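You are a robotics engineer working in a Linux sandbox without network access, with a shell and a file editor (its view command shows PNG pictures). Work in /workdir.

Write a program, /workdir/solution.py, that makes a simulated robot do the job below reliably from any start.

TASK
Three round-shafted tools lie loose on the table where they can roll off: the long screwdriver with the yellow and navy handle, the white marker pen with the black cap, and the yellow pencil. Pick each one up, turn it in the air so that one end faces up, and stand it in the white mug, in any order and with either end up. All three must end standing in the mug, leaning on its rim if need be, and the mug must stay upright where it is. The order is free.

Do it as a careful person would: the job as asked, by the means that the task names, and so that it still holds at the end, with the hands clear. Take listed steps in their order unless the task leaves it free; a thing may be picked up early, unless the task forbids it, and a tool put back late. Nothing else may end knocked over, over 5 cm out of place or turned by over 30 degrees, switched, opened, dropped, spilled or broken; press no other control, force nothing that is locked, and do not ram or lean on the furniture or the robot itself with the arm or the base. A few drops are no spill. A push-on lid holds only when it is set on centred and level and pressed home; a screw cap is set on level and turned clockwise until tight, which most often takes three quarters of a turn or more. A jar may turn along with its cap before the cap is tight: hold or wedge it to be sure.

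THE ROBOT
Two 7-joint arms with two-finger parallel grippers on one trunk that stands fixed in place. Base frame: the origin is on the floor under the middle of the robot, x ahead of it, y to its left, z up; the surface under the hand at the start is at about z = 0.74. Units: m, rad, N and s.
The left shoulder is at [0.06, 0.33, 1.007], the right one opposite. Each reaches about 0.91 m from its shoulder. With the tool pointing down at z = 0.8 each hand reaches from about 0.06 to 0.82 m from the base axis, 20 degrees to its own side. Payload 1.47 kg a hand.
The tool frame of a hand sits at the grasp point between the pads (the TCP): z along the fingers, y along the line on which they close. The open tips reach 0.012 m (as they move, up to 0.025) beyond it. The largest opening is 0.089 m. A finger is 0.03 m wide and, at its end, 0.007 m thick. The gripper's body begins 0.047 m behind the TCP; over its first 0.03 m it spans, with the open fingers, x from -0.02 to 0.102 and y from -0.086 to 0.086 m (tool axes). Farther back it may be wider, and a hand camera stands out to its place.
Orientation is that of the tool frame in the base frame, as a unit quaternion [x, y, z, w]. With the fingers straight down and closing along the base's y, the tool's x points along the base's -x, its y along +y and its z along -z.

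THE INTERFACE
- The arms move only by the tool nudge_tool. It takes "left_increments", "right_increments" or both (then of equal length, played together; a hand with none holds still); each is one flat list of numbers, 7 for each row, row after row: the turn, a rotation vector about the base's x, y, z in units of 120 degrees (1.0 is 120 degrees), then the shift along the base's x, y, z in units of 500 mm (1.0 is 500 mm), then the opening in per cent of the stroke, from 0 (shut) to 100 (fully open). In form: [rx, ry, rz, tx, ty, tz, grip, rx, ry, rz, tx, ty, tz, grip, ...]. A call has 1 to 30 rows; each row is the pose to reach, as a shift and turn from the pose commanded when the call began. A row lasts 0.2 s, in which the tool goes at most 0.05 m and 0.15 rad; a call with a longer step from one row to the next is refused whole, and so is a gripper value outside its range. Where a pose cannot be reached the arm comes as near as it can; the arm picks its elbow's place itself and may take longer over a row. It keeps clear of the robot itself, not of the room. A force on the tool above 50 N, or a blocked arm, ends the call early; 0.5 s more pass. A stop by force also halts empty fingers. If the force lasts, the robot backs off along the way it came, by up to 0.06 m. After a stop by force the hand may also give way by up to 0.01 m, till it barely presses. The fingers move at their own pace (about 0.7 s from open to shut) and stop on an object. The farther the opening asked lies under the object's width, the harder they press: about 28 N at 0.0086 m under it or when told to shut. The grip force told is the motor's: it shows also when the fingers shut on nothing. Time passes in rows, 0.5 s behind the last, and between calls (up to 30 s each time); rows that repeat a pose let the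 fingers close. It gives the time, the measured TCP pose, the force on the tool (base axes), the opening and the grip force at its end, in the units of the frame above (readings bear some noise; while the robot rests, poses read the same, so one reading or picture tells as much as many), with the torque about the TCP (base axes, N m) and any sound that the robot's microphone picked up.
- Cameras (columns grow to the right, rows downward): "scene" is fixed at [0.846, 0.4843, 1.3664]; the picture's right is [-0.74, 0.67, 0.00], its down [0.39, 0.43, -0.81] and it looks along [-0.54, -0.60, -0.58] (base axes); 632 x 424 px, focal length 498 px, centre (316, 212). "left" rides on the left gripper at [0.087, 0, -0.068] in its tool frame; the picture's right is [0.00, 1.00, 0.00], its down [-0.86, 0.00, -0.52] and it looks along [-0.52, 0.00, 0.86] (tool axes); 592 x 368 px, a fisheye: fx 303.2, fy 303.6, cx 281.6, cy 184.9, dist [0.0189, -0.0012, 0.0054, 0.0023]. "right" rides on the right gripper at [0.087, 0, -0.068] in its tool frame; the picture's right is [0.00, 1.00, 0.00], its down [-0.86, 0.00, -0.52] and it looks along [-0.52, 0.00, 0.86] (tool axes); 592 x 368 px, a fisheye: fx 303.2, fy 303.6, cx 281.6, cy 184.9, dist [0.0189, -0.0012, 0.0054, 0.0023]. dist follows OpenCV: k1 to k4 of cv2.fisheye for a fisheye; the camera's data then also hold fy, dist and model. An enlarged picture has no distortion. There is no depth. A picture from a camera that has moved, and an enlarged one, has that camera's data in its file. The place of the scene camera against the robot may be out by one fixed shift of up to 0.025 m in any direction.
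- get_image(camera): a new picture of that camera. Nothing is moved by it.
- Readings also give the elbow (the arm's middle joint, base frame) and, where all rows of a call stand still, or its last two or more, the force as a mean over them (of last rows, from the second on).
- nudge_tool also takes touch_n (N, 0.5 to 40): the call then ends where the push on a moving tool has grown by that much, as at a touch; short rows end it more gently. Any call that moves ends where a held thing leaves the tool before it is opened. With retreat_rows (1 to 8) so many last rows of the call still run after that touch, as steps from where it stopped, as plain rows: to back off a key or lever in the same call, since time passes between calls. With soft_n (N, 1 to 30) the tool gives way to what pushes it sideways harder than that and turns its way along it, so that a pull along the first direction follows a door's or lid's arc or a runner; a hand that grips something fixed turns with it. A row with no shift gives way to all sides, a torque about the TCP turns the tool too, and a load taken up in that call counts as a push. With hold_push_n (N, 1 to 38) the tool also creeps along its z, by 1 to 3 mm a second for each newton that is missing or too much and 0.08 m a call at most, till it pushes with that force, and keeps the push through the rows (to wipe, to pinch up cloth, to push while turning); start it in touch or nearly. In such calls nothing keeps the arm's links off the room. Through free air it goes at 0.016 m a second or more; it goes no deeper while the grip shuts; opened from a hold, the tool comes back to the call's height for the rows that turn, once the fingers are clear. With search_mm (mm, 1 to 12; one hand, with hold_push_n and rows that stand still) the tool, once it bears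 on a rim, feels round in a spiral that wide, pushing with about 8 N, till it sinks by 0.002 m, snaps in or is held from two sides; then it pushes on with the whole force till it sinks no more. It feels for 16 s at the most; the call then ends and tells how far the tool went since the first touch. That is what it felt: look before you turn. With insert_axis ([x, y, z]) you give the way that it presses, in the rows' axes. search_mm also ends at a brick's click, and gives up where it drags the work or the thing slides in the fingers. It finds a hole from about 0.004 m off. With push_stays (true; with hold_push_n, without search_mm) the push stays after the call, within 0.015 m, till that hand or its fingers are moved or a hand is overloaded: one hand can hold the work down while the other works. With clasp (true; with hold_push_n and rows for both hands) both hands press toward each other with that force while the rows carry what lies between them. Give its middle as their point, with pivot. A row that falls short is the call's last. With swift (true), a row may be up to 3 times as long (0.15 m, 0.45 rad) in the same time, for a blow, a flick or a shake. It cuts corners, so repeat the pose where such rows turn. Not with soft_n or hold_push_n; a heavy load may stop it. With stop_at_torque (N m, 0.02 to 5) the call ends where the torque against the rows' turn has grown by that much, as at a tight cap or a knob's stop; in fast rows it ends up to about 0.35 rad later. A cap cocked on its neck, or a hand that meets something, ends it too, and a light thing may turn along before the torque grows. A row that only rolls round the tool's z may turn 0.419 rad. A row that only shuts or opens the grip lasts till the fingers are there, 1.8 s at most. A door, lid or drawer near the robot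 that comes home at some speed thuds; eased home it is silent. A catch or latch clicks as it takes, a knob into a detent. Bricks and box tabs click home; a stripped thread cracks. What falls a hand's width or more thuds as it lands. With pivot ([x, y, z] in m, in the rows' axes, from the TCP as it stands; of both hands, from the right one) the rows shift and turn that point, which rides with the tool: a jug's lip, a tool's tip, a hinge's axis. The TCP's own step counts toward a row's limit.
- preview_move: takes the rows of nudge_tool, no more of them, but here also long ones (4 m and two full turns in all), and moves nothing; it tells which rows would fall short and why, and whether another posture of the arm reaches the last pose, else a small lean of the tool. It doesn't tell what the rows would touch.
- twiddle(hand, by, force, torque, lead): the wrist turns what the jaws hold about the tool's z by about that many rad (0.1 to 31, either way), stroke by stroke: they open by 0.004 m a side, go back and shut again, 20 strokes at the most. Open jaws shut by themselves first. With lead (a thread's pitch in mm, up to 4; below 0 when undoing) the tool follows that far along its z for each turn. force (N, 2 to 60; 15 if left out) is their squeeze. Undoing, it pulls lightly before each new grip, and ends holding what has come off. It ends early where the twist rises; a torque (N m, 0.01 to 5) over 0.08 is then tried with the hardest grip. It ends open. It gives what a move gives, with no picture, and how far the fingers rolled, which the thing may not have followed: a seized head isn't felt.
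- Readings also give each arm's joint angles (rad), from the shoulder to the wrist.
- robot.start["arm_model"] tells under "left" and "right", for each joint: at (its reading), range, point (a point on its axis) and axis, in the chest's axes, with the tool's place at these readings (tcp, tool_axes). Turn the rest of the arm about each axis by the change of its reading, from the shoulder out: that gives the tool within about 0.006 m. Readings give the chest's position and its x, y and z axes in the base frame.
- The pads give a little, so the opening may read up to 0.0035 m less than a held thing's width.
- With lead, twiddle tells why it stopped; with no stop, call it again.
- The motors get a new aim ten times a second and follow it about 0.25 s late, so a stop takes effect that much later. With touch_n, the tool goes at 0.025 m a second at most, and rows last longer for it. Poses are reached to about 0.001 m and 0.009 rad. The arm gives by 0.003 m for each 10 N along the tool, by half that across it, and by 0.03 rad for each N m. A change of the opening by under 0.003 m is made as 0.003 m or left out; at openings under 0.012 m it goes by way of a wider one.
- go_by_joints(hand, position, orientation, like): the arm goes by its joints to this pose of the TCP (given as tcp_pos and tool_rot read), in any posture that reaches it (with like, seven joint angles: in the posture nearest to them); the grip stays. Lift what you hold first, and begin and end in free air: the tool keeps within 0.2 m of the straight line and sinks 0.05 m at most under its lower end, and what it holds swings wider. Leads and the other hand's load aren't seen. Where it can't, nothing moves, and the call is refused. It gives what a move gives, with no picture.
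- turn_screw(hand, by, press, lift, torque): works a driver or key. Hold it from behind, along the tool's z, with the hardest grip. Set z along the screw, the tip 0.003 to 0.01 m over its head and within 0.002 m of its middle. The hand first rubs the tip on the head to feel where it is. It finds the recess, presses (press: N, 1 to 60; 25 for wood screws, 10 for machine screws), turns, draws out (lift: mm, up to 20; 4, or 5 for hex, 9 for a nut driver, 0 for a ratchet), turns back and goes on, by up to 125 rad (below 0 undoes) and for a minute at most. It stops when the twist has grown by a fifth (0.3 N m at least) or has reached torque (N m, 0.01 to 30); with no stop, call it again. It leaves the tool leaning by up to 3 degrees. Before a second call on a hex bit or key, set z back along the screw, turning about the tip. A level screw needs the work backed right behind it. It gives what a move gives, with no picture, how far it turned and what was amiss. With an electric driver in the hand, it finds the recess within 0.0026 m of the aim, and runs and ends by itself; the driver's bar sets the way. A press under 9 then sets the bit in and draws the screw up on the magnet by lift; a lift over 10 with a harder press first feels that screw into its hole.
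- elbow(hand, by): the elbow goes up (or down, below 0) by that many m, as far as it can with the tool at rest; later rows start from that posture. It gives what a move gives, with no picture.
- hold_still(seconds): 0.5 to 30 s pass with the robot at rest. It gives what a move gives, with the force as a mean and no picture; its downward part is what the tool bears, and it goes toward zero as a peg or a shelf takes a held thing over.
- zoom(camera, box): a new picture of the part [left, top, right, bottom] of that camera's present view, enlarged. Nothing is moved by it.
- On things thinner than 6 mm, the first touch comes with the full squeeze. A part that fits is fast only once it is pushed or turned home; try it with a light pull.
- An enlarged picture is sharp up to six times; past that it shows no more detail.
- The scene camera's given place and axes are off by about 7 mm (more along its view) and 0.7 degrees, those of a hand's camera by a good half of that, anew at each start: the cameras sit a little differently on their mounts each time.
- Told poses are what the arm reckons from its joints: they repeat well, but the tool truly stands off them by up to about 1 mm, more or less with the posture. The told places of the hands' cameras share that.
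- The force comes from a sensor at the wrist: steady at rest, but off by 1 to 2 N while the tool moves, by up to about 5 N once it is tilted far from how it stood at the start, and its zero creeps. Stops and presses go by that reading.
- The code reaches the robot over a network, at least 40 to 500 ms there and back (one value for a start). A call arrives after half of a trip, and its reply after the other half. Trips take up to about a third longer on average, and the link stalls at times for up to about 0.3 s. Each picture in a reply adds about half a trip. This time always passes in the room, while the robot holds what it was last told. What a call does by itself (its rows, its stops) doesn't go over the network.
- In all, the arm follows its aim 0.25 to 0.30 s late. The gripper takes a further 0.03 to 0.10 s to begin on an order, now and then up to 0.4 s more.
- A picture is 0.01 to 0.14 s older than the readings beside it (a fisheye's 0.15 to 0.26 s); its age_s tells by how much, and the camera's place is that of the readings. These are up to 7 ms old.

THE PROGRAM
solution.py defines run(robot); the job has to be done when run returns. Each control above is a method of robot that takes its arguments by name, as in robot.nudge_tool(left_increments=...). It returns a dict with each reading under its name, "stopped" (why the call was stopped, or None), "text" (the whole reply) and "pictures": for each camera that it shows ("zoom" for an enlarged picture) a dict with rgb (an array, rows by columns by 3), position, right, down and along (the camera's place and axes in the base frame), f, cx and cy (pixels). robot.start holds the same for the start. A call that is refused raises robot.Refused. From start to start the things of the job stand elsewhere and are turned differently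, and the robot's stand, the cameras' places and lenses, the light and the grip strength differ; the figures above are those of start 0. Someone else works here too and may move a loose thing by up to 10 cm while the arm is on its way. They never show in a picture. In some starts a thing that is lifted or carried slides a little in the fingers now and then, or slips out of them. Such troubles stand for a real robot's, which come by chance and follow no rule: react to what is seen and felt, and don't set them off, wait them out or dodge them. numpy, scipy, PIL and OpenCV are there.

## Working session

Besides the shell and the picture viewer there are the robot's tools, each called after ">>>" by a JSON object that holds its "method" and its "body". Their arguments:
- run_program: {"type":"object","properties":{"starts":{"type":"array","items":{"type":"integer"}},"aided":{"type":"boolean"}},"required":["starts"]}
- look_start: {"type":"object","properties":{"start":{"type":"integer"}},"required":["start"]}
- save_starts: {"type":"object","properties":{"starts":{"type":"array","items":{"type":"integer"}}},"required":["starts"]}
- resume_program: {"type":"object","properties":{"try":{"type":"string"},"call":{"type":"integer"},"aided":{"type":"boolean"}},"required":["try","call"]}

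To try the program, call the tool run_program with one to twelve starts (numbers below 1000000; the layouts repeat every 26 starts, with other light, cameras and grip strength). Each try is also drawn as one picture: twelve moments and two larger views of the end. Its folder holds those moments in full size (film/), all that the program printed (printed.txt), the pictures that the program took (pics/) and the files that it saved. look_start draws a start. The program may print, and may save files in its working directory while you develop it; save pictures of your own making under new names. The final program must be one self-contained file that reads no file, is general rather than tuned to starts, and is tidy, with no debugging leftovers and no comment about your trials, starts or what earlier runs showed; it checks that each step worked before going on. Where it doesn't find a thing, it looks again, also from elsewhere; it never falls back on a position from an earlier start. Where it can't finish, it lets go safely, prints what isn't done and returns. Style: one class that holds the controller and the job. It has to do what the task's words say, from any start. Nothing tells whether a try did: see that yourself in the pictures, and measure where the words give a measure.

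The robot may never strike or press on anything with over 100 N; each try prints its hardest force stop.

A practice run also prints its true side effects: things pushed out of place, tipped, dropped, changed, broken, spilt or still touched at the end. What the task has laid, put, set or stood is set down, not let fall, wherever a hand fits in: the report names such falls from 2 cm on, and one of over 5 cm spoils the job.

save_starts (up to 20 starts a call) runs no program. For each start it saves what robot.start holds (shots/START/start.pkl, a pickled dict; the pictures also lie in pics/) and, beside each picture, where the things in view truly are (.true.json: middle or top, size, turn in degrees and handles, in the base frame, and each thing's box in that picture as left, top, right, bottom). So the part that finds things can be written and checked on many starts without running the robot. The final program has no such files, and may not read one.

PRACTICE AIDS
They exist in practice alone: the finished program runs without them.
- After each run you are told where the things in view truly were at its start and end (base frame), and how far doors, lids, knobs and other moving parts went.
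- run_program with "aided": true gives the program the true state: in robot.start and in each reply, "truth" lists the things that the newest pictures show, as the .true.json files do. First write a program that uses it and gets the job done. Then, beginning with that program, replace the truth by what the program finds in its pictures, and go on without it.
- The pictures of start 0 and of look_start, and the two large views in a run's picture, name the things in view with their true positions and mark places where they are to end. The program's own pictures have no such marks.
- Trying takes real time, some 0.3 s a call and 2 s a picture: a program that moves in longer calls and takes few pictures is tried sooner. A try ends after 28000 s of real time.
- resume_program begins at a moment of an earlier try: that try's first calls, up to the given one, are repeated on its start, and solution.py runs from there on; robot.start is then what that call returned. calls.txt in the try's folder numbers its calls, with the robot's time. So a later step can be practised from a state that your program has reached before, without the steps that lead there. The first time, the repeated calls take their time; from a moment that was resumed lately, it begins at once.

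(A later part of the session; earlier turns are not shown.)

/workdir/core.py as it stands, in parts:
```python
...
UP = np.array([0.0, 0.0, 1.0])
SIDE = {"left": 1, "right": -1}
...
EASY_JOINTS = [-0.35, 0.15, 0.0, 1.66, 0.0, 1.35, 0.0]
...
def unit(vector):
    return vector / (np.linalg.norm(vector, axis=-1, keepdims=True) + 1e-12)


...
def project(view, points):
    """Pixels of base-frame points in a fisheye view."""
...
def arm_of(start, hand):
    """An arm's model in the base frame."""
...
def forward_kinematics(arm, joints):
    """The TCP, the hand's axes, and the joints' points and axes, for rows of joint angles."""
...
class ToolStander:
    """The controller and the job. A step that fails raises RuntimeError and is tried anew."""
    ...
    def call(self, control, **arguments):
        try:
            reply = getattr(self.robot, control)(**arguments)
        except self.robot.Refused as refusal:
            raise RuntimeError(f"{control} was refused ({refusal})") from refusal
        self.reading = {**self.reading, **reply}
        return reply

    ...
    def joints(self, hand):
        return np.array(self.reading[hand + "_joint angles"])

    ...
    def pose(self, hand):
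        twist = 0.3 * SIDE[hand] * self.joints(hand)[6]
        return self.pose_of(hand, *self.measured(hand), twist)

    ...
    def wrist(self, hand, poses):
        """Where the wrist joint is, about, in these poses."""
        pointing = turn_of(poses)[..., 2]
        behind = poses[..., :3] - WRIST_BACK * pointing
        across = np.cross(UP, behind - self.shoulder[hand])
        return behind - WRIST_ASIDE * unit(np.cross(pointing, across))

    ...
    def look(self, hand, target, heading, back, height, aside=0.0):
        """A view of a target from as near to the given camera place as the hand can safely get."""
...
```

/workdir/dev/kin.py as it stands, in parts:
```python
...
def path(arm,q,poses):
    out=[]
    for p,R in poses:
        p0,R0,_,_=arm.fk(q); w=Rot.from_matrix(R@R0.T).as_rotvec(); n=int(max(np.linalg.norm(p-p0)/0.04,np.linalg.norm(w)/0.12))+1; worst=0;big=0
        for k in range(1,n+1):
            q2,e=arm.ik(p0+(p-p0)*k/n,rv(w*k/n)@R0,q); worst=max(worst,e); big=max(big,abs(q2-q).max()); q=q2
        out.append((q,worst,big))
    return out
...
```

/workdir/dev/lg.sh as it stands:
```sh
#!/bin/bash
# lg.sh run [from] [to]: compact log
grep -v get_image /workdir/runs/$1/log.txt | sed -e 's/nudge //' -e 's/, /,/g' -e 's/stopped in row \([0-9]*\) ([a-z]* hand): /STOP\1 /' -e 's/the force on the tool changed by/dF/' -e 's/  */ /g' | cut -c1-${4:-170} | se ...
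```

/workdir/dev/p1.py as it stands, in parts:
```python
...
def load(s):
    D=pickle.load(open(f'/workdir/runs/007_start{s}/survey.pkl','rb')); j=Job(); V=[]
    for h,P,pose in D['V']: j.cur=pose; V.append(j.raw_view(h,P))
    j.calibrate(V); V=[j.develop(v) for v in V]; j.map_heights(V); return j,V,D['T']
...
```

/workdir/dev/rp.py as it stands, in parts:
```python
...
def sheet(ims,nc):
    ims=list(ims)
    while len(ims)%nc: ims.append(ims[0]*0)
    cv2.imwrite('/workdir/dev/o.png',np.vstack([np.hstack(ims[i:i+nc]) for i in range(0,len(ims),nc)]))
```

View /workdir/runs/014_start49/film.png

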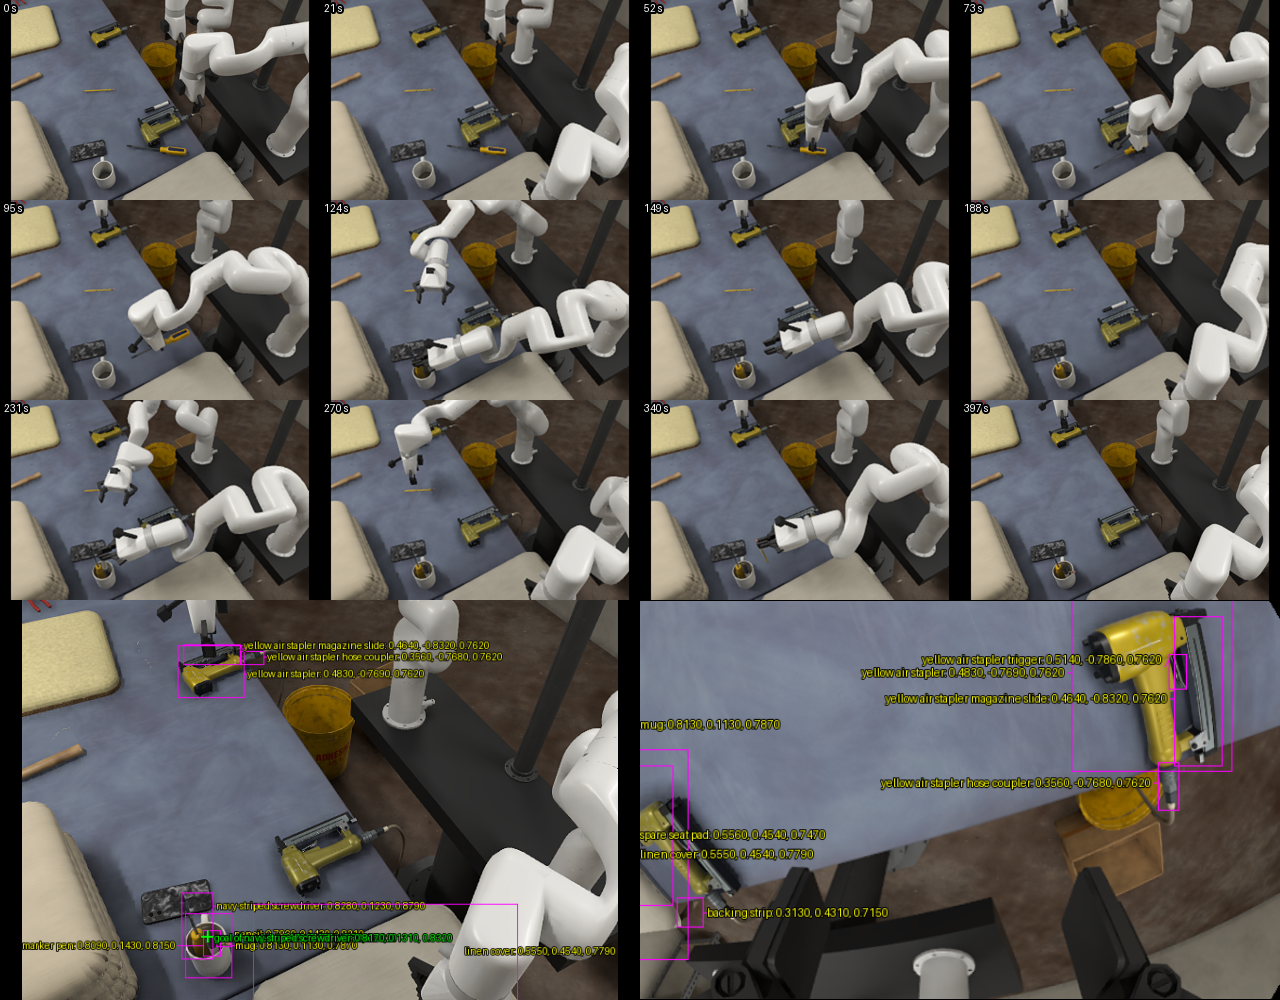

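```bash
cd /workdir; dev/lg.sh 014_start49 131 220 190; python3 - <<'E'
import cv2,glob,numpy as np
fs=sorted(glob.glob('runs/014_start49/film/*.png'))
ims=[cv2.imread(f) for f in fs]
print(ims[0].shape)
h,w=ims[0].shape[:2]
cr=[cv2.resize(i[int(h*.6):,int(w*.3):int(w*.85)],None,fx=1.2,fy=1.2) for i in ims]
for c,f in zip(cr,fs): cv2.putText(c,f.split('/')[-1],(3,15),0,.5,(0,0,255),1)
cv2.imwrite('dev/o.png',np.vstack([np.hstack(cr[i:i+3]) for i in range(0,12,3)]))
E
```

```text
plan_spot: c=[ 0.5312 -0.1705 0.7415] yaw=-148.3 el=0.0 merit=-0.58 (0.3s)
 #101 r n=18 t=288.3 p=[0.5324,-0.1696,0.8537] F=[-0.8,-0.7,0.2] w=0.0077 q=[0.41,0.24,-0.08,2.09,0.03,0.81,-0.25] 
 #102 r n=17 t=292.6 p=[0.5332,-0.1698,0.7697] F=[-0.3,-0.3,0.0] w=0.0077 q=[0.39,0.41,-0.07,2.13,0.05,0.6,-0.27] touch 
 #103 r n=14 t=295.0 p=[0.5339,-0.1697,0.7646] F=[-0.5,-0.8,0.5] w=0.0073 q=[0.39,0.43,-0.07,2.13,0.05,0.59,-0.27] touch STOP7 dF as much as was asked; the commanded pose now lies on the row
 #104 r n=3 t=296.7 p=[0.5339,-0.1697,0.7645] F=[-0.3,-0.6,0.0] w=0.0273 q=[0.39,0.43,-0.07,2.13,0.05,0.59,-0.27] 
 #105 r n=10 t=299.7 p=[0.5332,-0.1694,0.8551] F=[-0.5,-0.8,0.0] w=0.0273 q=[0.4,0.24,-0.07,2.08,0.02,0.82,-0.24] 
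plan_grasp: left pencil stand=True [0.148 0.06 0.0231] cost=0.08 (0.0s)
> pick left pencil [0.148 0.06 0.0231]
 #106 r n=17 t=304.1 p=[0.5486,-0.5086,1.0376] F=[-0.5,-0.7,-0.1] w=0.0889 q=[0.02,0.15,-0.4,1.67,0.06,1.34,-0.05] 
 #107 l n=30 t=311.1 p=[0.4875,-0.0998,0.8814] F=[-0.2,-0.5,0.1] w=0.0889 q=[0.15,0.72,0.89,1.54,-0.65,1.17,-0.98] 
 #108 l n=11 t=314.3 p=[0.4775,-0.2038,0.855] F=[0.0,-0.2,-0.1] w=0.0889 q=[0.48,1.03,0.86,1.07,-0.78,1.34,-1.34] 
refit_lying: pencil s=0.85 c=[ 0.5315 -0.1679 0.7415] yaw=-148.3 el=0.0 (0.0s)
 #110 l n=2 t=316.3 p=[0.4772,-0.2006,0.8436] F=[0.3,-0.1,0.0] w=0.0279 q=[0.47,1.02,0.85,1.12,-0.8,1.31,-1.33] 
 #111 l n=15 t=320.2 p=[0.4778,-0.2016,0.7709] F=[0.0,-0.5,0.1] w=0.0279 q=[0.48,1.12,0.79,1.15,-0.84,1.18,-1.29] touch 
 #112 l n=9 t=322.8 p=[0.4781,-0.2017,0.7656] F=[0.0,-0.3,0.5] w=0.0279 q=[0.48,1.12,0.79,1.15,-0.84,1.17,-1.29] touch STOP8 dF as much as was asked; the commanded pose now lies on the row's
 #113 l n=3 t=324.5 p=[0.478,-0.2017,0.7657] F=[-0.2,-0.3,0.5] w=0.0077 q=[0.48,1.12,0.79,1.15,-0.84,1.17,-1.29] 
 #114 l n=10 t=327.4 p=[0.4776,-0.2009,0.8561] F=[0.0,-0.2,-0.1] w=0.0077 q=[0.48,1.0,0.83,1.1,-0.76,1.32,-1.34] 
> stand_in_mug left
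plan_path: bulge=[-0.03 -0.05 0.03 -0.21 0.28 -0.02] merit=-0.29 (0.6s)
 #115 l n=30 t=335.0 p=[0.6116,-0.0046,0.982] F=[0.8,-0.6,0.0] w=0.0077 q=[-0.13,0.29,0.64,2.07,-0.61,0.07,-0.01] 
 #116 l n=22 t=340.4 p=[0.7184,0.1545,1.0038] F=[1.6,-1.0,0.3] w=0.0077 q=[0.73,0.58,-0.6,2.11,-0.14,-0.87,0.39] 
plan_path: bulge=[ 0.01 0.02 -0. -0.07 0.03 0.15] merit=-0.11 (0.5s)
 #117 r n=22 t=346.2 p=[0.6344,-0.0052,1.0752] F=[-0.3,-1.1,-0.7] w=0.0889 q=[-0.14,0.25,0.88,2.01,1.02,-0.29,-1.09] 
 #119 r n=11 t=350.0 p=[0.7121,-0.044,0.9898] F=[-0.6,-0.3,-0.9] w=0.0889 q=[-0.7,1.09,1.36,1.89,0.29,-0.07,-1.43] 
find_mug: [0.8174 0.1285 0.7377] s=0.64 ERR= (0.1s)
find_standing: screwdriver s=0.48 c=[0.8276 0.1202 0.8767] yaw=148.0 el=89.7 foot=[10.9 -8.7] (0.3s)
find_standing: marker pen s=0.41 c=[0.8072 0.1435 0.8116] yaw=-119.1 el=87.3 foot=[-8.6 17.8] (0.2s)
measure_hold: [0.1521 0.0579 0.0245] s=0.66 c=[0.7325 0.1511 0.9336] yaw=-16.9 el=81.7 (0.1s)
plan_insertion: [-0.0156 -0.0133 -0.1083 0.0783 -0.1698] merit=-0.06 pose=[ 0.7613 0.131 0.8939 -0.27 -1.6095 -0.1073] (0.1s)
plan_path: bulge=[-0. -0.01 0.02 -0. 0.01 0.05] merit=-0.01 (0.6s)
 #121 l n=8 t=354.5 p=[0.7496,0.1396,1.0028] F=[1.7,-1.0,0.6] w=0.0077 q=[0.77,0.89,-0.6,1.88,0.23,-1.08,0.41] 
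find_mug: [0.8171 0.128 0.7377] s=0.68 ERR= (0.1s)
measure_hold: [0.1524 0.0593 0.0235] s=0.73 c=[0.7799 0.1299 0.9385] yaw=141.4 el=82.0 (0.1s)
plan_insertion: [-0.018 -0.0149 -0.0932 0.1483 -0.2426] merit=-0.06 pose=[ 0.7625 0.1413 0.8933 -0.3803 -1.5907 -0.1134] (0.1s)
 #123 l n=3 t=356.9 p=[0.7531,0.1571,1.0019] F=[1.7,-0.9,0.7] w=0.0077 q=[0.68,0.88,-0.58,1.87,0.08,-1.14,0.52] 
 #124 l n=21 t=362.9 p=[0.7615,0.1425,0.9008] F=[1.7,-0.8,0.4] w=0.0077 q=[0.63,1.18,-0.51,1.68,0.2,-1.22,0.51] touch 
 #125 l n=22 t=366.3 p=[0.7624,0.1411,0.8919] F=[1.4,-0.4,0.7] w=0.0077 q=[0.63,1.2,-0.51,1.66,0.21,-1.21,0.51] touch STOP12 dF as much as was asked; the commanded pose now lies on the row's
 #126 l n=3 t=368.0 p=[0.7623,0.1409,0.8921] F=[1.4,-0.5,0.6] w=0.0275 q=[0.63,1.2,-0.51,1.66,0.21,-1.22,0.51] 
 #127 l n=12 t=372.2 p=[0.7144,0.1527,0.8921] F=[2.0,-1.1,0.6] w=0.0275 q=[0.66,1.12,-0.49,1.87,0.21,-1.36,0.51] 
 #128 l n=7 t=375.5 p=[0.635,0.1711,0.9206] F=[1.5,-0.7,0.7] w=0.0275 q=[0.76,0.92,-0.52,2.26,0.19,-1.5,0.51] 
 #129 r n=5 t=377.9 p=[0.6861,-0.1165,1.0027] F=[-0.7,-0.4,-0.8] w=0.0889 q=[-1.0,1.29,1.51,2.01,0.19,0.12,-1.56] 
 #131 r n=14 t=382.3 p=[0.6552,0.0318,1.0292] F=[-0.3,-1.1,-1.0] w=0.0889 q=[-0.03,0.51,0.9,1.87,1.01,-0.47,-1.2] 
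find_mug: [0.8173 0.1286 0.7377] s=0.59 ERR= (0.1s)
find_standing: screwdriver s=0.51 c=[0.8277 0.1201 0.8767] yaw=91.2 el=89.7 foot=[10.4 -9.3] (0.3s)
find_standing: marker pen s=0.40 c=[0.8096 0.1441 0.8116] yaw=-96.7 el=87.0 foot=[-7.2 19. ] (0.3s)
find_standing: pencil s=0.64 c=[0.7974 0.1413 0.817 ] yaw=106.8 el=57.2 foot=[ -6.5 -31.9] (0.2s)
plan_path: bulge=[-0.01 -0.03 0.03 0.07 -0.26 -0.15] merit=-0.18 (0.4s)
 #134 l n=25 t=390.9 p=[0.5492,0.5079,1.0375] F=[0.1,-0.2,0.0] w=0.0889 q=[0.02,0.15,-0.4,1.67,0.06,1.33,-0.04] 
 #135 r n=24 t=396.7 p=[0.5489,-0.509,1.0379] F=[-0.5,-0.5,-0.2] w=0.0889 q=[0.08,0.16,-0.48,1.67,0.07,1.34,-0.06] 
(400, 640, 3)
```

View /workdir/dev/o.png

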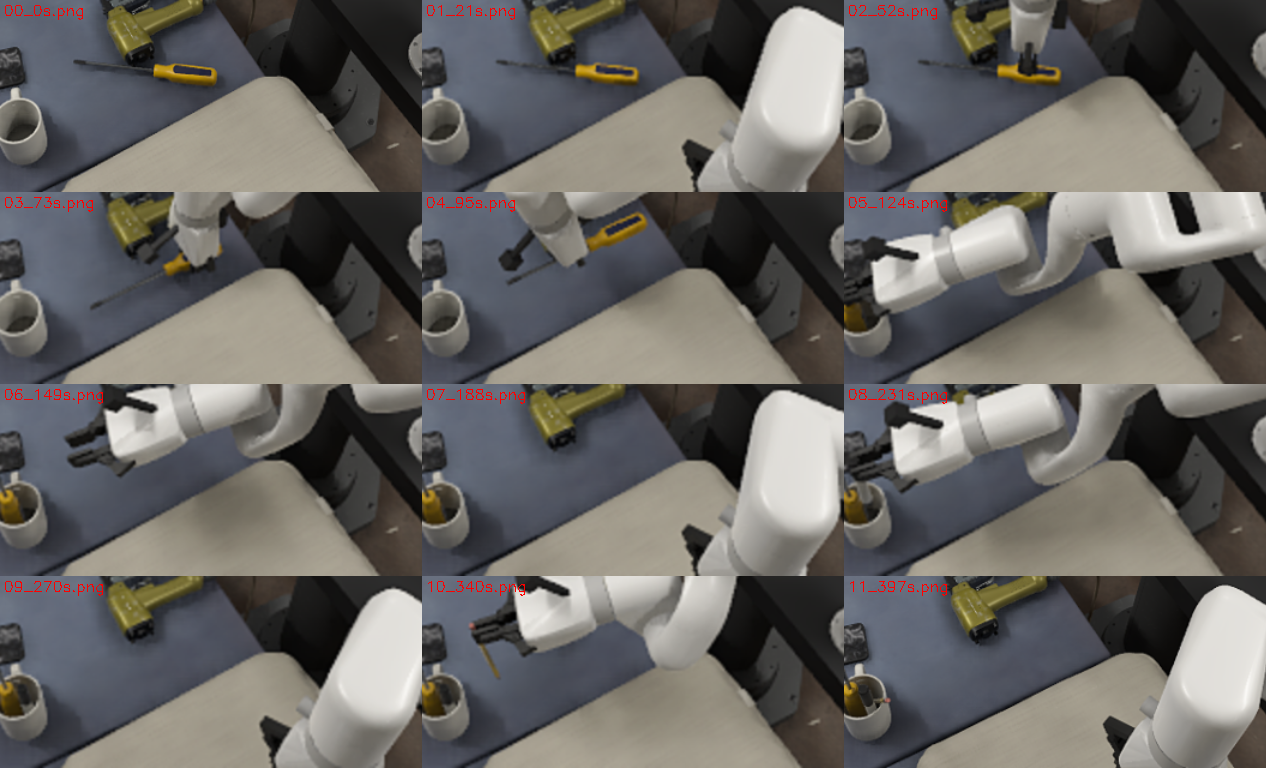

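```bash
cd /workdir; cat dev/rp.py | head -60; python3 - <<'E'
import pickle,numpy as np,core
from core import *
np.set_printoptions(precision=3,suppress=True,linewidth=200)
rec=pickle.load(open('runs/014_start49/rec.pkl','rb'))
st=rec[0][2]
arm=arm_of(st,'left')
j=ToolStander(type('R',(),{'start':st})())
for i in (44,45,47,48,84,86,87,121,123,124,125,127,128):
    r=rec[i][2]; q=np.array(r['left_joint angles'])
    tcp,turn,pts,ax=forward_kinematics(arm,q[None])
    j.reading=r
    print(i,'tcp',tcp[0],'elbow',pts[0,3],'j5',pts[0,4],'j6',pts[0,5],'j7',pts[0,6],'model',j.wrist('left',j.pose('left')[None])[0], 'ax6',ax[0,5])
print(st['arm_model']['left'])
E
```

```text
"""replay harness: rp.Run(name) -> .job with calibration, .view(call), .truth(call)"""
import pickle,sys,numpy as np,glob,os
exec(open('/workdir/core.py').read())
np.set_printoptions(precision=1,suppress=True,linewidth=170)
NM={'screwdriver':'navy-striped screwdriver'}
class Fake:
    def __init__(s,st): s.start=st
class Run:
    def __init__(s,name,calib=True):
        s.name=name; s.R=R=pickle.load(open(f'/workdir/runs/{name}/rec.pkl','rb')); s.job=j=ToolStander(Fake(R[0][2]))
        s.read=[];s.T=[];rd={};T={}
        for n,k,r in R:
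            rd={**rd,**r}; T={**T,**{a['name']:a for a in r.get('truth') or []}}; s.read.append(rd); s.T.append(T)
        s.shots=[i for i,(n,k,r) in enumerate(R) if n=='get_image']
        s.raw=[s.rawview(i) for i in s.shots[:8]]
        if calib:
            j.calibrate(s.raw); s.V=[j.develop(v) for v in s.raw]; j.map_heights(s.V)
    def at(s,i): s.job.reading=s.read[i]
    def rawview(s,i):
        s.at(i); h=s.R[i][1]['camera']; return s.job.raw_view(h,s.R[i][2]['pictures'][h])
    def view(s,i): return s.job.develop(s.rawview(i))
    def rgb(s,i): return list(s.R[i][2]['pictures'].values())[0]['rgb']
    def tr(s,tool,i): return s.T[i][NM.get(tool.name,tool.name)]
    def lying(s,tool,i):
        t=s.tr(tool,i); a=direction(np.radians(t['yaw']))*(-1 if tool.name=='pencil' else 1)
        return Place(np.array(t['centre'])-a*length_of(tool)/2,a)
    def mug(s,i):
        t=s.T[i]['mug']; m=np.array(t['centre'])-0.019*direction(np.radians(t['yaw'])); m[2]=s.job.table; return m
def outline(im,view,tool,place,sc,col):
    across=unit(np.cross(place.axis,view.position-place.foot))
    for p in tool.parts:
        q=np.array([place.foot+st*place.axis+sg*p.radius*across for st,sg in ((p.start,1),(p.end,1),(p.end,-1),(p.start,-1))])
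        cv2.polylines(im,[np.rint((project(view,q)+0.5)*sc-0.5).astype(np.int32)],True,col,1)
def crop(run,i,view,items,sc=3,size=(300,220),maps=None):
    im=run.rgb(i)[:,:,::-1] if maps is None else np.uint8(np.nan_to_num(view.maps[...,maps])*255)
    im=cv2.resize(np.ascontiguousarray(im),None,fx=sc,fy=sc,interpolation=cv2.INTER_CUBIC)
    for tool,place,col in items: outline(im,view,tool,place,sc,col)
    c=project(view,middle_of(items[0][0],items[0][1])[None])[0]
    x0=int(np.clip(c[0]-size[0]/2,0,592-size[0]));y0=int(np.clip(c[1]-size[1]/2,0,368-size[1]))
    o=im[int(y0*sc):int(y0*sc)+int(size[1]*sc),int(x0*sc):int(x0*sc)+int(size[0]*sc)].copy(); cv2.putText(o,f'{run.name[4:]} {i}',(5,18),0,0.6,(0,255,255),1); return o
def sheet(ims,nc):
    ims=list(ims)
    while len(ims)%nc: ims.append(ims[0]*0)
    cv2.imwrite('/workdir/dev/o.png',np.vstack([np.hstack(ims[i:i+nc]) for i in range(0,len(ims),nc)]))
44 tcp [0.818 0.126 0.9  ] elbow [0.331 0.311 1.128] j5 [0.563 0.161 0.911] j6 [0.563 0.161 0.911] j7 [0.681 0.165 0.945] model [0.57  0.197 0.902] ax6 [ 0.105  0.888 -0.447]
45 tcp [0.818 0.127 0.889] elbow [0.335 0.311 1.121] j5 [0.563 0.162 0.899] j6 [0.563 0.162 0.899] j7 [0.681 0.165 0.934] model [0.569 0.196 0.89 ] ax6 [ 0.106  0.89  -0.443]
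47 tcp [0.772 0.139 0.905] elbow [0.315 0.325 1.161] j5 [0.517 0.177 0.916] j6 [0.517 0.177 0.916] j7 [0.635 0.177 0.951] model [0.523 0.209 0.909] ax6 [ 0.118  0.904 -0.411]
48 tcp [0.699 0.16  0.969] elbow [0.249 0.339 1.237] j5 [0.444 0.204 0.977] j6 [0.444 0.204 0.977] j7 [0.561 0.199 1.015] model [0.449 0.229 0.973] ax6 [ 0.151  0.932 -0.328]
84 tcp [0.786 0.151 0.866] elbow [0.328 0.292 1.131] j5 [0.534 0.204 0.86 ] j6 [0.534 0.204 0.86 ] j7 [0.647 0.187 0.906] model [0.536 0.216 0.859] ax6 [ 0.207  0.966 -0.155]
86 tcp [0.74  0.165 0.88 ] elbow [0.31  0.3   1.166] j5 [0.488 0.218 0.874] j6 [0.488 0.218 0.874] j7 [0.601 0.201 0.92 ] model [0.49  0.229 0.873] ax6 [ 0.21   0.967 -0.142]
87 tcp [0.666 0.182 0.941] elbow [0.249 0.311 1.236] j5 [0.414 0.239 0.935] j6 [0.414 0.239 0.935] j7 [0.526 0.219 0.981] model [0.416 0.247 0.934] ax6 [ 0.222  0.969 -0.107]
121 tcp [0.75  0.14  1.004] elbow [0.264 0.174 1.159] j5 [0.516 0.205 0.916] j6 [0.516 0.205 0.916] j7 [0.603 0.164 0.994] model [0.511 0.18  0.912] ax6 [0.136 0.933 0.333]
123 tcp [0.753 0.157 1.003] elbow [0.276 0.194 1.16 ] j5 [0.525 0.241 0.916] j6 [0.525 0.241 0.916] j7 [0.608 0.191 0.993] model [0.518 0.212 0.91 ] ax6 [0.183 0.903 0.388]
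124 tcp [0.762 0.143 0.9  ] elbow [0.308 0.181 1.078] j5 [0.534 0.228 0.813] j6 [0.534 0.228 0.813] j7 [0.617 0.178 0.89 ] model [0.527 0.199 0.808] ax6 [0.193 0.903 0.384]
125 tcp [0.763 0.14  0.891] elbow [0.309 0.18  1.072] j5 [0.534 0.226 0.806] j6 [0.534 0.226 0.806] j7 [0.617 0.176 0.882] model [0.527 0.198 0.8  ] ax6 [0.196 0.904 0.38 ]
127 tcp [0.715 0.152 0.892] elbow [0.3   0.175 1.093] j5 [0.488 0.238 0.803] j6 [0.488 0.238 0.803] j7 [0.57  0.188 0.88 ] model [0.481 0.21  0.797] ax6 [0.193 0.906 0.377]
128 tcp [0.636 0.171 0.921] elbow [0.267 0.17  1.15 ] j5 [0.406 0.256 0.839] j6 [0.406 0.256 0.839] j7 [0.49  0.206 0.914] model [0.399 0.227 0.833] ax6 [0.195 0.903 0.382]
{'at': [0.91857, -0.15778, -0.39828, 1.96803, -0.06301, 1.31982, -2.60106], 'range': [[-3.05433, 3.05433], [-2.02458, 2.05949], [-3.05433, 3.05433], [-0.05236, 3.15905], [-3.05433, 3.05433], [-1.65806, 3.10669], [-3.05433, 3.05433]], 'point': [[0.06, 0.33, 0.0], [0.06, 0.33, 0.0], [0.0321, 0.3666, 0.2894], [0.0772, 0.341, 0.297], [0.3807, 0.1646, 0.2868], [0.3807, 0.1646, 0.2868], [0.4459, 0.1255, 0.1898]], 'axis': [[0.0, 0.0, -1.0], [0.7947, 0.607, 0.0], [0.0954, -0.1249, -0.9876], [0.5, 0.8639, -0.0609], [-0.8307, 0.4983, 0.2485], [0.5144, 0.8575, 0.0001], [0.0001, -0.0002, 1.0]], 'slides': [False, False, False, False, False, False, False], 'tcp': [0.4459, 0.1255, 0.04], 'tool_axes': [[-1.0, -0.0002, 0.0001], [-0.0002, 1.0, 0.0002], [-0.0001, 0.0002, -1.0]]}
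```

```bash
cd /workdir; cat build.sh; sed -n 120,130p runs/014_start49/calls.txt | cut -c1-120; cat core.py > solution.py; cat >> solution.py <<'E'

import pickle
def run(robot):
    if 'arm_model' not in robot.start: robot.start['arm_model'] = pickle.load(open('/workdir/runs/014_start49/rec.pkl', 'rb'))[0][2]['arm_model']
    j = ToolStander(robot); j.heights[:] = 0; out = []
    j.grip['left'] = 0
    def snap(c):
        r = j.call('get_image', camera=c); out.append((dict(j.reading), r['pictures'][c]))
    snap('scene')
    w = forward_kinematics(j.arms['left'], j.joints('left')[None])[2][0, 5]
    for head, back, h in ((1.2, 0.33, 0.14), (1.7, 0.33, 0.14), (0.8, 0.33, 0.14)):
        try:
            j.look('right', w, head, back, h); snap('right')
        except RuntimeError as e: print(e)
    pickle.dump(out, open('snap.pkl', 'wb'))
E
```

```text
#!/bin/bash
cd /workdir; cat src/a_head.py src/b_move.py src/c_see.py src/d_job.py > core.py
if [ "$1" = final ]; then cp core.py solution.py; else cat core.py src/z_dev.py > solution.py; fi
python3 -c "import ast;ast.parse(open('solution.py').read())" && wc -l core.py
120 350.4 s get_image
121 354.5 s nudge_tool
122 354.9 s get_image
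123 356.9 s nudge_tool
124 362.9 s nudge_tool
125 366.3 s nudge_tool
126 368.0 s nudge_tool
127 372.2 s nudge_tool
128 375.5 s nudge_tool
129 377.9 s nudge_tool
130 378.4 s get_image
```

>>> {"method": "resume_program", "body": {"try": "014_start49", "call": 125}}

```text
start 49: the program ran to its end; ended at 386 s after 11 calls; force stops 0; side effects: pencil is still touched; pad left foam is still touched; pad left cover is still touched; picture: runs/015_start49/film.png
truly, at the start (base frame, m): marker pen middle [0.46, -0.115, 0.749], turned 0.0 degrees; mug middle [0.813, 0.113, 0.787], turned -104.0 degrees; pencil middle [0.684, -0.355, 0.744], turned -23.0 degrees; navy-striped screwdriver middle [0.573, 0.1, 0.755], turned -34.0 degrees; olive air stapler hose coupler middle [0.365, 0.016, 0.762], turned -89.0 degrees; olive air stapler middle [0.491, 0.0, 0.762], turned -89.0 degrees; olive air stapler trigger middle [0.52, -0.02, 0.762], turned to -0.0 degrees (shut 0.0, open 14.0); olive air stapler magazine slide middle [0.465, -0.06, 0.762], slid to 0.0 (shut 0.0, open 0.11); linen tie middle [0.323, 0.333, 0.696], its own corners [[0.318, 0.347, 0.619], [0.321, 0.315, 0.62], [0.35, 0.319, 0.763], [0.349, 0.352, 0.762]], 28% lying open; linen cover middle [0.572, 0.45, 0.779], its own corners [[0.341, 0.657, 0.751], [0.363, 0.22, 0.75], [0.797, 0.25, 0.742], [0.775, 0.672, 0.742]], 82% lying open
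truly, at the end (base frame, m): marker pen middle [0.807, 0.142, 0.814], turned 33.0 degrees; mug middle [0.813, 0.113, 0.787], turned -104.0 degrees; pencil middle [0.789, 0.127, 0.832], turned -56.0 degrees; navy-striped screwdriver middle [0.828, 0.123, 0.879], turned -80.0 degrees; olive air stapler hose coupler middle [0.365, 0.016, 0.762], turned -89.0 degrees; olive air stapler magazine slide middle [0.465, -0.06, 0.762], slid to 0.0 (shut 0.0, open 0.11); olive air stapler middle [0.491, 0.0, 0.762], turned -89.0 degrees; olive air stapler trigger middle [0.52, -0.02, 0.762], turned to -0.0 degrees (shut 0.0, open 14.0); mobile phone middle [0.843, -0.033, 0.745], turned -102.0 degrees; linen tie middle [0.323, 0.331, 0.698], its own corners [[0.318, 0.346, 0.622], [0.322, 0.314, 0.622], [0.351, 0.317, 0.764], [0.35, 0.349, 0.763]], 26% lying open; backing strip middle [0.33, 0.415, 0.715], its own corners [[0.301, 0.601, 0.679], [0.346, 0.228, 0.67], [0.355, 0.229, 0.751], [0.335, 0.603, 0.751]], 44% lying open; linen cover middle [0.572, 0.449, 0.779], its own corners [[0.342, 0.654, 0.749], [0.364, 0.218, 0.751], [0.797, 0.25, 0.742], [0.775, 0.672, 0.742]], 83% lying open; seat foam middle [0.572, 0.45, 0.772]
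truly, parts that move: olive air stapler trigger turns from 0 (shut) to 14 (open) degrees: -0 at the start, -0 to -0 on the way, -0 at the end; olive air stapler magazine slide slides from 0 (shut) to 110 (open) mm: 0 at the start, 0 to 0 on the way, 0 at the end; yellow air stapler trigger turns from 0 (shut) to 14 (open) degrees: -0 at the start, -0 to -0 on the way, -0 at the end; yellow air stapler magazine slide slides from 0 (shut) to 110 (open) mm: 0 at the start, 0 to 0 on the way, 0 at the end
```

```bash
cd /workdir; ./build.sh; cat > dev/wr.py <<'E'
import pickle,numpy as np,sys
sys.path.insert(0,'/workdir')
from core import *
np.set_printoptions(precision=3,suppress=True,linewidth=200)
st=pickle.load(open('runs/014_start49/rec.pkl','rb'))[0][2]
arm=arm_of(st,'left')
out=pickle.load(open('runs/015_start49/snap.pkl','rb'))
ims=[]
for rd,p in out:
    tcp,turn,pts,ax=forward_kinematics(arm,np.array(rd['left_joint angles'])[None]); pts=pts[0];ax=ax[0]
    A=np.array([p[k] for k in ('right','down','along')]).T
    def pr(P):
        P=np.atleast_2d(P)
        if 'dist' in p and p['dist'] is not None and len(p['dist']):
            return project(SimpleNamespace(position=np.array(p['position']),axes=A,fx=p['f'],fy=p['fy'],cx=p['cx'],cy=p['cy'],dist=p['dist']),P)
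        c=(P-p['position'])@A; return c[:,:2]/c[:,2:]*p['f']+[p['cx'],p['cy']]
    sc=2
    im=cv2.resize(np.ascontiguousarray(p['rgb'][:,:,::-1]),None,fx=sc,fy=sc,interpolation=cv2.INTER_CUBIC)
    def poly(P,col,closed=False): cv2.polylines(im,[np.rint(pr(P)*sc).astype(np.int32)],closed,col,1)
    poly(np.vstack([pts[3],pts[5],pts[6],tcp[0]]),(0,0,255))
    a=ax[5]; u=unit(np.cross(a,UP)); v=np.cross(a,u); t=np.linspace(0,2*np.pi,40)[:,None]
    for s,col in ((-0.05,(255,0,0)),(0,(0,255,0)),(0.05,(0,255,255))):
        poly(pts[5]+s*a+0.04*(np.cos(t)*u+np.sin(t)*v),col,True)
    c=pr(pts[5])[0]*sc; x0=int(np.clip(c[0]-320,0,im.shape[1]-640)); y0=int(np.clip(c[1]-260,0,im.shape[0]-480))
    ims.append(im[y0:y0+480,x0:x0+640])
while len(ims)<4: ims.append(ims[0]*0)
cv2.imwrite('dev/o.png',np.vstack([np.hstack(ims[:2]),np.hstack(ims[2:])]))
E
python3 dev/wr.py
```

```text
1242 core.py
```

View /workdir/dev/o.png

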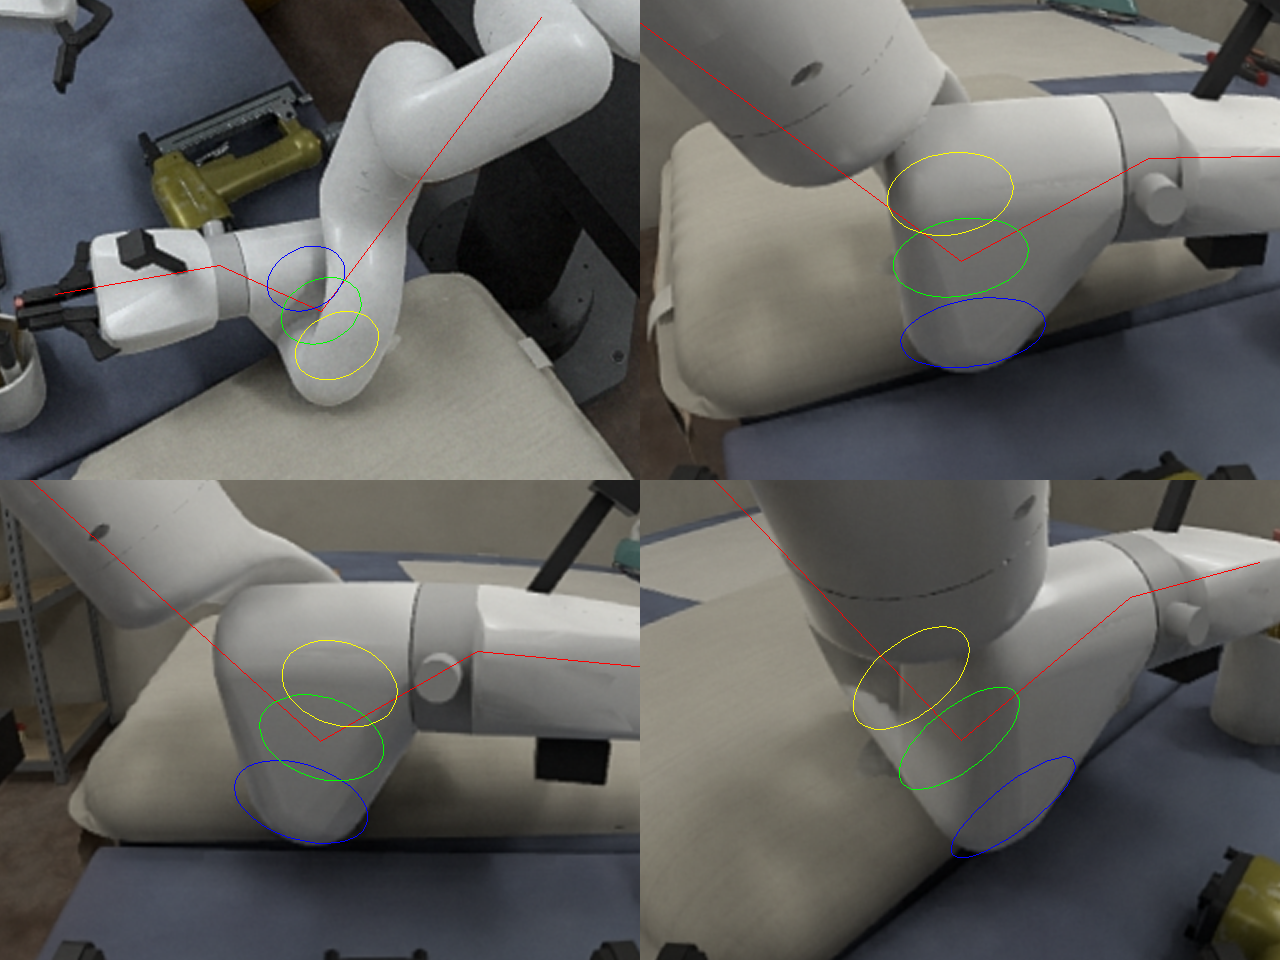

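```bash
cd /workdir; python3 - <<'E'
import json,glob,numpy as np
for s in range(26):
    T={}
    for f in glob.glob(f'shots/{s}/pics/*.true.json'):
        d=json.load(open(f)); d=d if isinstance(d,list) else d.get('things',d)
        for a in d: T[a['name']]=a
    if s==0: print(T.keys()); print(T.get('linen cover')); print(T.get('olive air stapler')); print(T.get('seat foam'))
    m=T['mug']; c=np.array(m['centre'][:2])-0.019*np.array([np.cos(np.radians(m['yaw'])),np.sin(np.radians(m['yaw']))])
    l=T.get('linen cover',{}); 
    print(s,c.round(3),'stapler',T.get('olive air stapler',{}).get('centre'),'cush',l.get('centre'),l.get('corners'))
E
```

```text
dict_keys(['marker pen', 'mug', 'pencil', 'navy-striped screwdriver', 'olive air stapler', 'olive air stapler trigger', 'olive air stapler hose coupler', 'olive air stapler magazine slide', 'linen cover'])
{'name': 'linen cover', 'centre': [0.472, 0.45, 0.779], 'corners': [[0.702, 0.25, 0.749], [0.68, 0.672, 0.749], [0.234, 0.651, 0.753], [0.252, 0.227, 0.752]], 'top_z': 0.798, 'own_corners': [[0.241, 0.657, 0.751], [0.263, 0.22, 0.75], [0.697, 0.25, 0.742], [0.675, 0.672, 0.742]], 'lies_open': 0.82, 'box': [315, -76, 617, 258]}
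{'name': 'olive air stapler', 'centre': [0.391, 0.0, 0.762], 'size': [0.163, 0.044, 0.215], 'yaw': -89.0, 'tilt': 90, 'foot_top_z': [0.74, 0.784], 'box': [87, -14, 235, 147]}
None
0 [0.669 0.12 ] stapler [0.391, 0.0, 0.762] cush [0.472, 0.45, 0.779] [[0.702, 0.25, 0.749], [0.68, 0.672, 0.749], [0.234, 0.651, 0.753], [0.252, 0.227, 0.752]]
1 [0.671 0.134] stapler [0.391, 0.0, 0.762] cush [0.472, 0.45, 0.779] [[0.702, 0.25, 0.749], [0.68, 0.672, 0.749], [0.234, 0.651, 0.753], [0.252, 0.227, 0.752]]
2 [0.74  0.095] stapler [0.441, -0.05, 0.762] cush [0.522, 0.4, 0.779] [[0.752, 0.2, 0.749], [0.73, 0.622, 0.749], [0.284, 0.601, 0.753], [0.302, 0.177, 0.752]]
3 [0.748 0.15 ] stapler [0.441, 0.05, 0.762] cush [0.522, 0.5, 0.779] [[0.752, 0.3, 0.749], [0.73, 0.722, 0.749], [0.284, 0.701, 0.753], [0.302, 0.277, 0.752]]
4 [0.766 0.144] stapler [0.441, 0.0, 0.762] cush None None
5 [0.803 0.069] stapler [0.441, -0.05, 0.762] cush [0.522, 0.4, 0.779] [[0.752, 0.2, 0.749], [0.73, 0.622, 0.749], [0.284, 0.601, 0.753], [0.302, 0.177, 0.752]]
6 [0.812 0.065] stapler [0.441, -0.05, 0.762] cush [0.522, 0.4, 0.779] [[0.752, 0.2, 0.749], [0.73, 0.622, 0.749], [0.284, 0.601, 0.753], [0.302, 0.177, 0.752]]
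7 [0.783 0.134] stapler [0.391, 0.0, 0.762] cush None None
8 [0.758 0.181] stapler [0.391, 0.05, 0.762] cush [0.472, 0.5, 0.779] [[0.702, 0.3, 0.749], [0.68, 0.722, 0.749], [0.234, 0.701, 0.753], [0.252, 0.277, 0.752]]
9 [0.804 0.108] stapler [0.491, 0.0, 0.762] cush None None
10 [0.669 0.12 ] stapler [0.391, 0.0, 0.762] cush None None
11 [0.778 0.142] stapler [0.441, 0.0, 0.762] cush [0.522, 0.45, 0.779] [[0.752, 0.25, 0.749], [0.73, 0.672, 0.749], [0.284, 0.651, 0.753], [0.302, 0.227, 0.752]]
12 [0.769 0.12 ] stapler [0.491, 0.0, 0.762] cush None None
13 [0.741 0.077] stapler [0.441, -0.05, 0.762] cush [0.522, 0.4, 0.779] [[0.752, 0.2, 0.749], [0.73, 0.622, 0.749], [0.284, 0.601, 0.753], [0.302, 0.177, 0.752]]
14 [0.756 0.132] stapler [0.441, 0.0, 0.762] cush None None
15 [0.794 0.134] stapler [0.441, 0.0, 0.762] cush None None
16 [0.828 0.136] stapler [0.441, 0.0, 0.762] cush None None
17 [0.744 0.151] stapler [0.441, 0.05, 0.762] cush [0.522, 0.5, 0.779] [[0.752, 0.3, 0.749], [0.73, 0.722, 0.749], [0.284, 0.701, 0.753], [0.302, 0.277, 0.752]]
18 [0.781 0.083] stapler [0.391, -0.05, 0.762] cush [0.472, 0.4, 0.779] [[0.702, 0.2, 0.749], [0.68, 0.622, 0.749], [0.234, 0.601, 0.753], [0.252, 0.177, 0.752]]
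19 [0.771 0.119] stapler [0.441, 0.0, 0.762] cush None None
20 [0.669 0.12 ] stapler [0.391, 0.0, 0.762] cush None None
21 [0.836 0.173] stapler [0.441, 0.05, 0.762] cush [0.522, 0.5, 0.779] [[0.752, 0.3, 0.749], [0.73, 0.722, 0.749], [0.284, 0.701, 0.753], [0.302, 0.277, 0.752]]
22 [0.721 0.187] stapler [0.441, 0.05, 0.762] cush None None
23 [0.818 0.131] stapler [0.491, 0.0, 0.762] cush None None
24 [0.783 0.169] stapler [0.391, 0.0, 0.762] cush [0.472, 0.45, 0.779] [[0.702, 0.25, 0.749], [0.68, 0.672, 0.749], [0.234, 0.651, 0.753], [0.252, 0.227, 0.752]]
25 [0.743 0.101] stapler [0.441, 0.0, 0.762] cush None None
```

```bash
cd /workdir; cat > dev/clr.py <<'E'
"""clearance of the wrist capsule from cushion, stapler, table at the ends of calls"""
import pickle,sys,glob,json,numpy as np
sys.path.insert(0,'/workdir')
from core import *
def stapler(s):
    for f in glob.glob(f'/workdir/shots/{s%26}/pics/*.true.json'):
        d=json.load(open(f)); d=d if isinstance(d,list) else d.get('things',d)
        for a in d:
            if a['name']=='olive air stapler': return np.array(a['centre'])
def boxd(P,c,h,r=0):
    q=abs(P-c)-(np.array(h)-r); return np.linalg.norm(np.maximum(q,0),axis=-1)+np.minimum(q.max(-1),0)-r
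def clear(arm,q,sp,sign=1):
    tcp,turn,pts,ax=forward_kinematics(arm,np.array(q)[None])
    P=pts[0,5]+np.linspace(-0.01,0.075,8)[:,None]*ax[0,5]*sign
    return (boxd(P,sp+[0.081,0.45,0.007],[0.225,0.214,0.029],0.025).min()-0.04, boxd(P,sp,[0.108,0.082,0.022],0.01).min()-0.04,(P[:,2].min()-0.74-0.04))
if __name__=='__main__':
  for d in sorted(sum([glob.glob('/workdir/runs/'+g) for g in sys.argv[1:]],[])):
    try: rec=pickle.load(open(d+'/rec.pkl','rb'))
    except Exception: continue
    s=int(d.split('start')[-1]); sp=stapler(s); arm=arm_of(rec[0][2],'left')
    C=np.array([(i,*clear(arm,r['left_joint angles'],sp),r['left_gripper_width'],r['left_joint angles'][6]) for i,(n,k,r) in enumerate(rec) if n=='nudge_tool' and 'left_increments' in k])
    print(d.split('/')[-1],*[f"{n} {C[:,k].min()*1000:5.0f} @{C[C[:,k].argmin(),0]:.0f} J7={C[C[:,k].argmin(),5]:.2f}" for k,n in ((1,'cush'),(2,'stap'),(3,'table'))],sep=' | ')
E
python3 dev/clr.py '01[0-4]*'
```

```text
010_start10 | cush    -9 @129 J7=-0.26 | stap    63 @129 J7=-0.26 | table    44 @129 J7=-0.26
010_start2 | cush    16 @111 J7=0.51 | stap   130 @111 J7=0.51 | table    69 @111 J7=0.51
010_start3 | cush    24 @140 J7=0.36 | stap    65 @138 J7=0.37 | table    55 @138 J7=0.37
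010_start4 | cush    16 @117 J7=0.54 | stap   113 @115 J7=0.56 | table    64 @116 J7=0.56
010_start5 | cush    10 @110 J7=0.21 | stap    89 @110 J7=0.21 | table    55 @110 J7=0.21
010_start7 | cush   -18 @100 J7=-0.18 | stap    59 @100 J7=-0.18 | table    38 @100 J7=-0.18
010_start8 | cush    22 @103 J7=0.40 | stap    84 @101 J7=0.42 | table    58 @102 J7=0.42
010_start9 | cush    40 @71 J7=-0.02 | stap    96 @45 J7=-0.54 | table    86 @45 J7=-0.54
013_start0 | cush     2 @128 J7=-0.39 | stap    57 @126 J7=-0.41 | table    47 @126 J7=-0.41
013_start11 | cush    17 @128 J7=0.19 | stap    82 @126 J7=0.20 | table    59 @126 J7=0.20
013_start12 | cush    25 @129 J7=0.34 | stap    90 @127 J7=0.36 | table    64 @127 J7=0.36
013_start13 | cush     5 @131 J7=0.40 | stap   117 @129 J7=0.41 | table    57 @129 J7=0.41
013_start14 | cush     9 @98 J7=0.11 | stap    81 @98 J7=0.11 | table    59 @98 J7=0.11
013_start15 | cush     6 @112 J7=0.06 | stap    75 @112 J7=0.06 | table    57 @112 J7=0.06
013_start16 | cush    28 @114 J7=0.91 | stap   130 @46 J7=0.25 | table    82 @114 J7=0.91
013_start9 | cush    25 @112 J7=0.45 | stap    88 @110 J7=0.47 | table    62 @110 J7=0.47
014_start43 | cush    27 @110 J7=0.36 | stap    63 @110 J7=0.36 | table    55 @110 J7=0.36
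014_start45 | cush    12 @112 J7=0.07 | stap    63 @112 J7=0.07 | table    60 @112 J7=0.07
014_start46 | cush    -3 @114 J7=-0.01 | stap    73 @114 J7=-0.01 | table    55 @114 J7=-0.01
014_start47 | cush    34 @113 J7=0.36 | stap    75 @111 J7=0.38 | table    63 @111 J7=0.38
014_start48 | cush    -7 @117 J7=-0.32 | stap    51 @115 J7=-0.34 | table    39 @115 J7=-0.34
014_start49 | cush   -28 @127 J7=0.51 | stap    97 @126 J7=0.51 | table    19 @127 J7=0.51
014_start50 | cush     4 @113 J7=0.36 | stap   116 @111 J7=0.38 | table    55 @111 J7=0.38
014_start51 | cush    20 @113 J7=0.28 | stap    74 @111 J7=0.30 | table    57 @111 J7=0.30
```

```bash
cd /workdir; cat dev/ed.py; python3 - <<'E'
import pickle,numpy as np,core
from core import *
np.set_printoptions(precision=3,suppress=True,linewidth=200)
rec=pickle.load(open('runs/014_start49/rec.pkl','rb'))
st=rec[0][2]
for h in SIDE:
    arm=arm_of(st,h)
    tcp,turn,pts,ax=forward_kinematics(arm,np.array([EASY_JOINTS]))
    print(h,tcp,ax[0,5],pts[0,5])
E
python3 - <<'E'
import cv2,numpy as np
a=cv2.imread('/workdir/runs/014_start49/film/05_124s.png');b=cv2.imread('/workdir/runs/014_start49/film/09_270s.png')
cv2.imwrite('/workdir/dev/o.png',np.hstack([a,b]))
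E
```

```text
import re
def sub(path,old,new):
    s=open('/workdir/src/'+path).read()
    assert s.count(old)==1,(path,s.count(old),old[:70])
    open('/workdir/src/'+path,'w').write(s.replace(old,new))
def method(path,name,new):
    """replace a whole method/function by name"""
    s=open('/workdir/src/'+path).read()
    m=re.search(r'^( *)def '+name+r'\(.*?\n(?=\n\1(?:def |# ----)|\n\n|\Z)',s,re.S|re.M)
    if m.group(1)=='':
        m=re.search(r'^def '+name+r'\(.*?\n(?=\n\n|\Z)',s,re.S|re.M)
    open('/workdir/src/'+path,'w').write(s[:m.start()]+new.strip('\n')+'\n'+s[m.end():])
left [[0.547 0.507 1.035]] [-0.343  0.939  0.   ] [0.48  0.483 1.283]
right [[ 0.547 -0.508  1.035]] [ 0.343  0.939 -0.   ] [ 0.48  -0.483  1.283]
```

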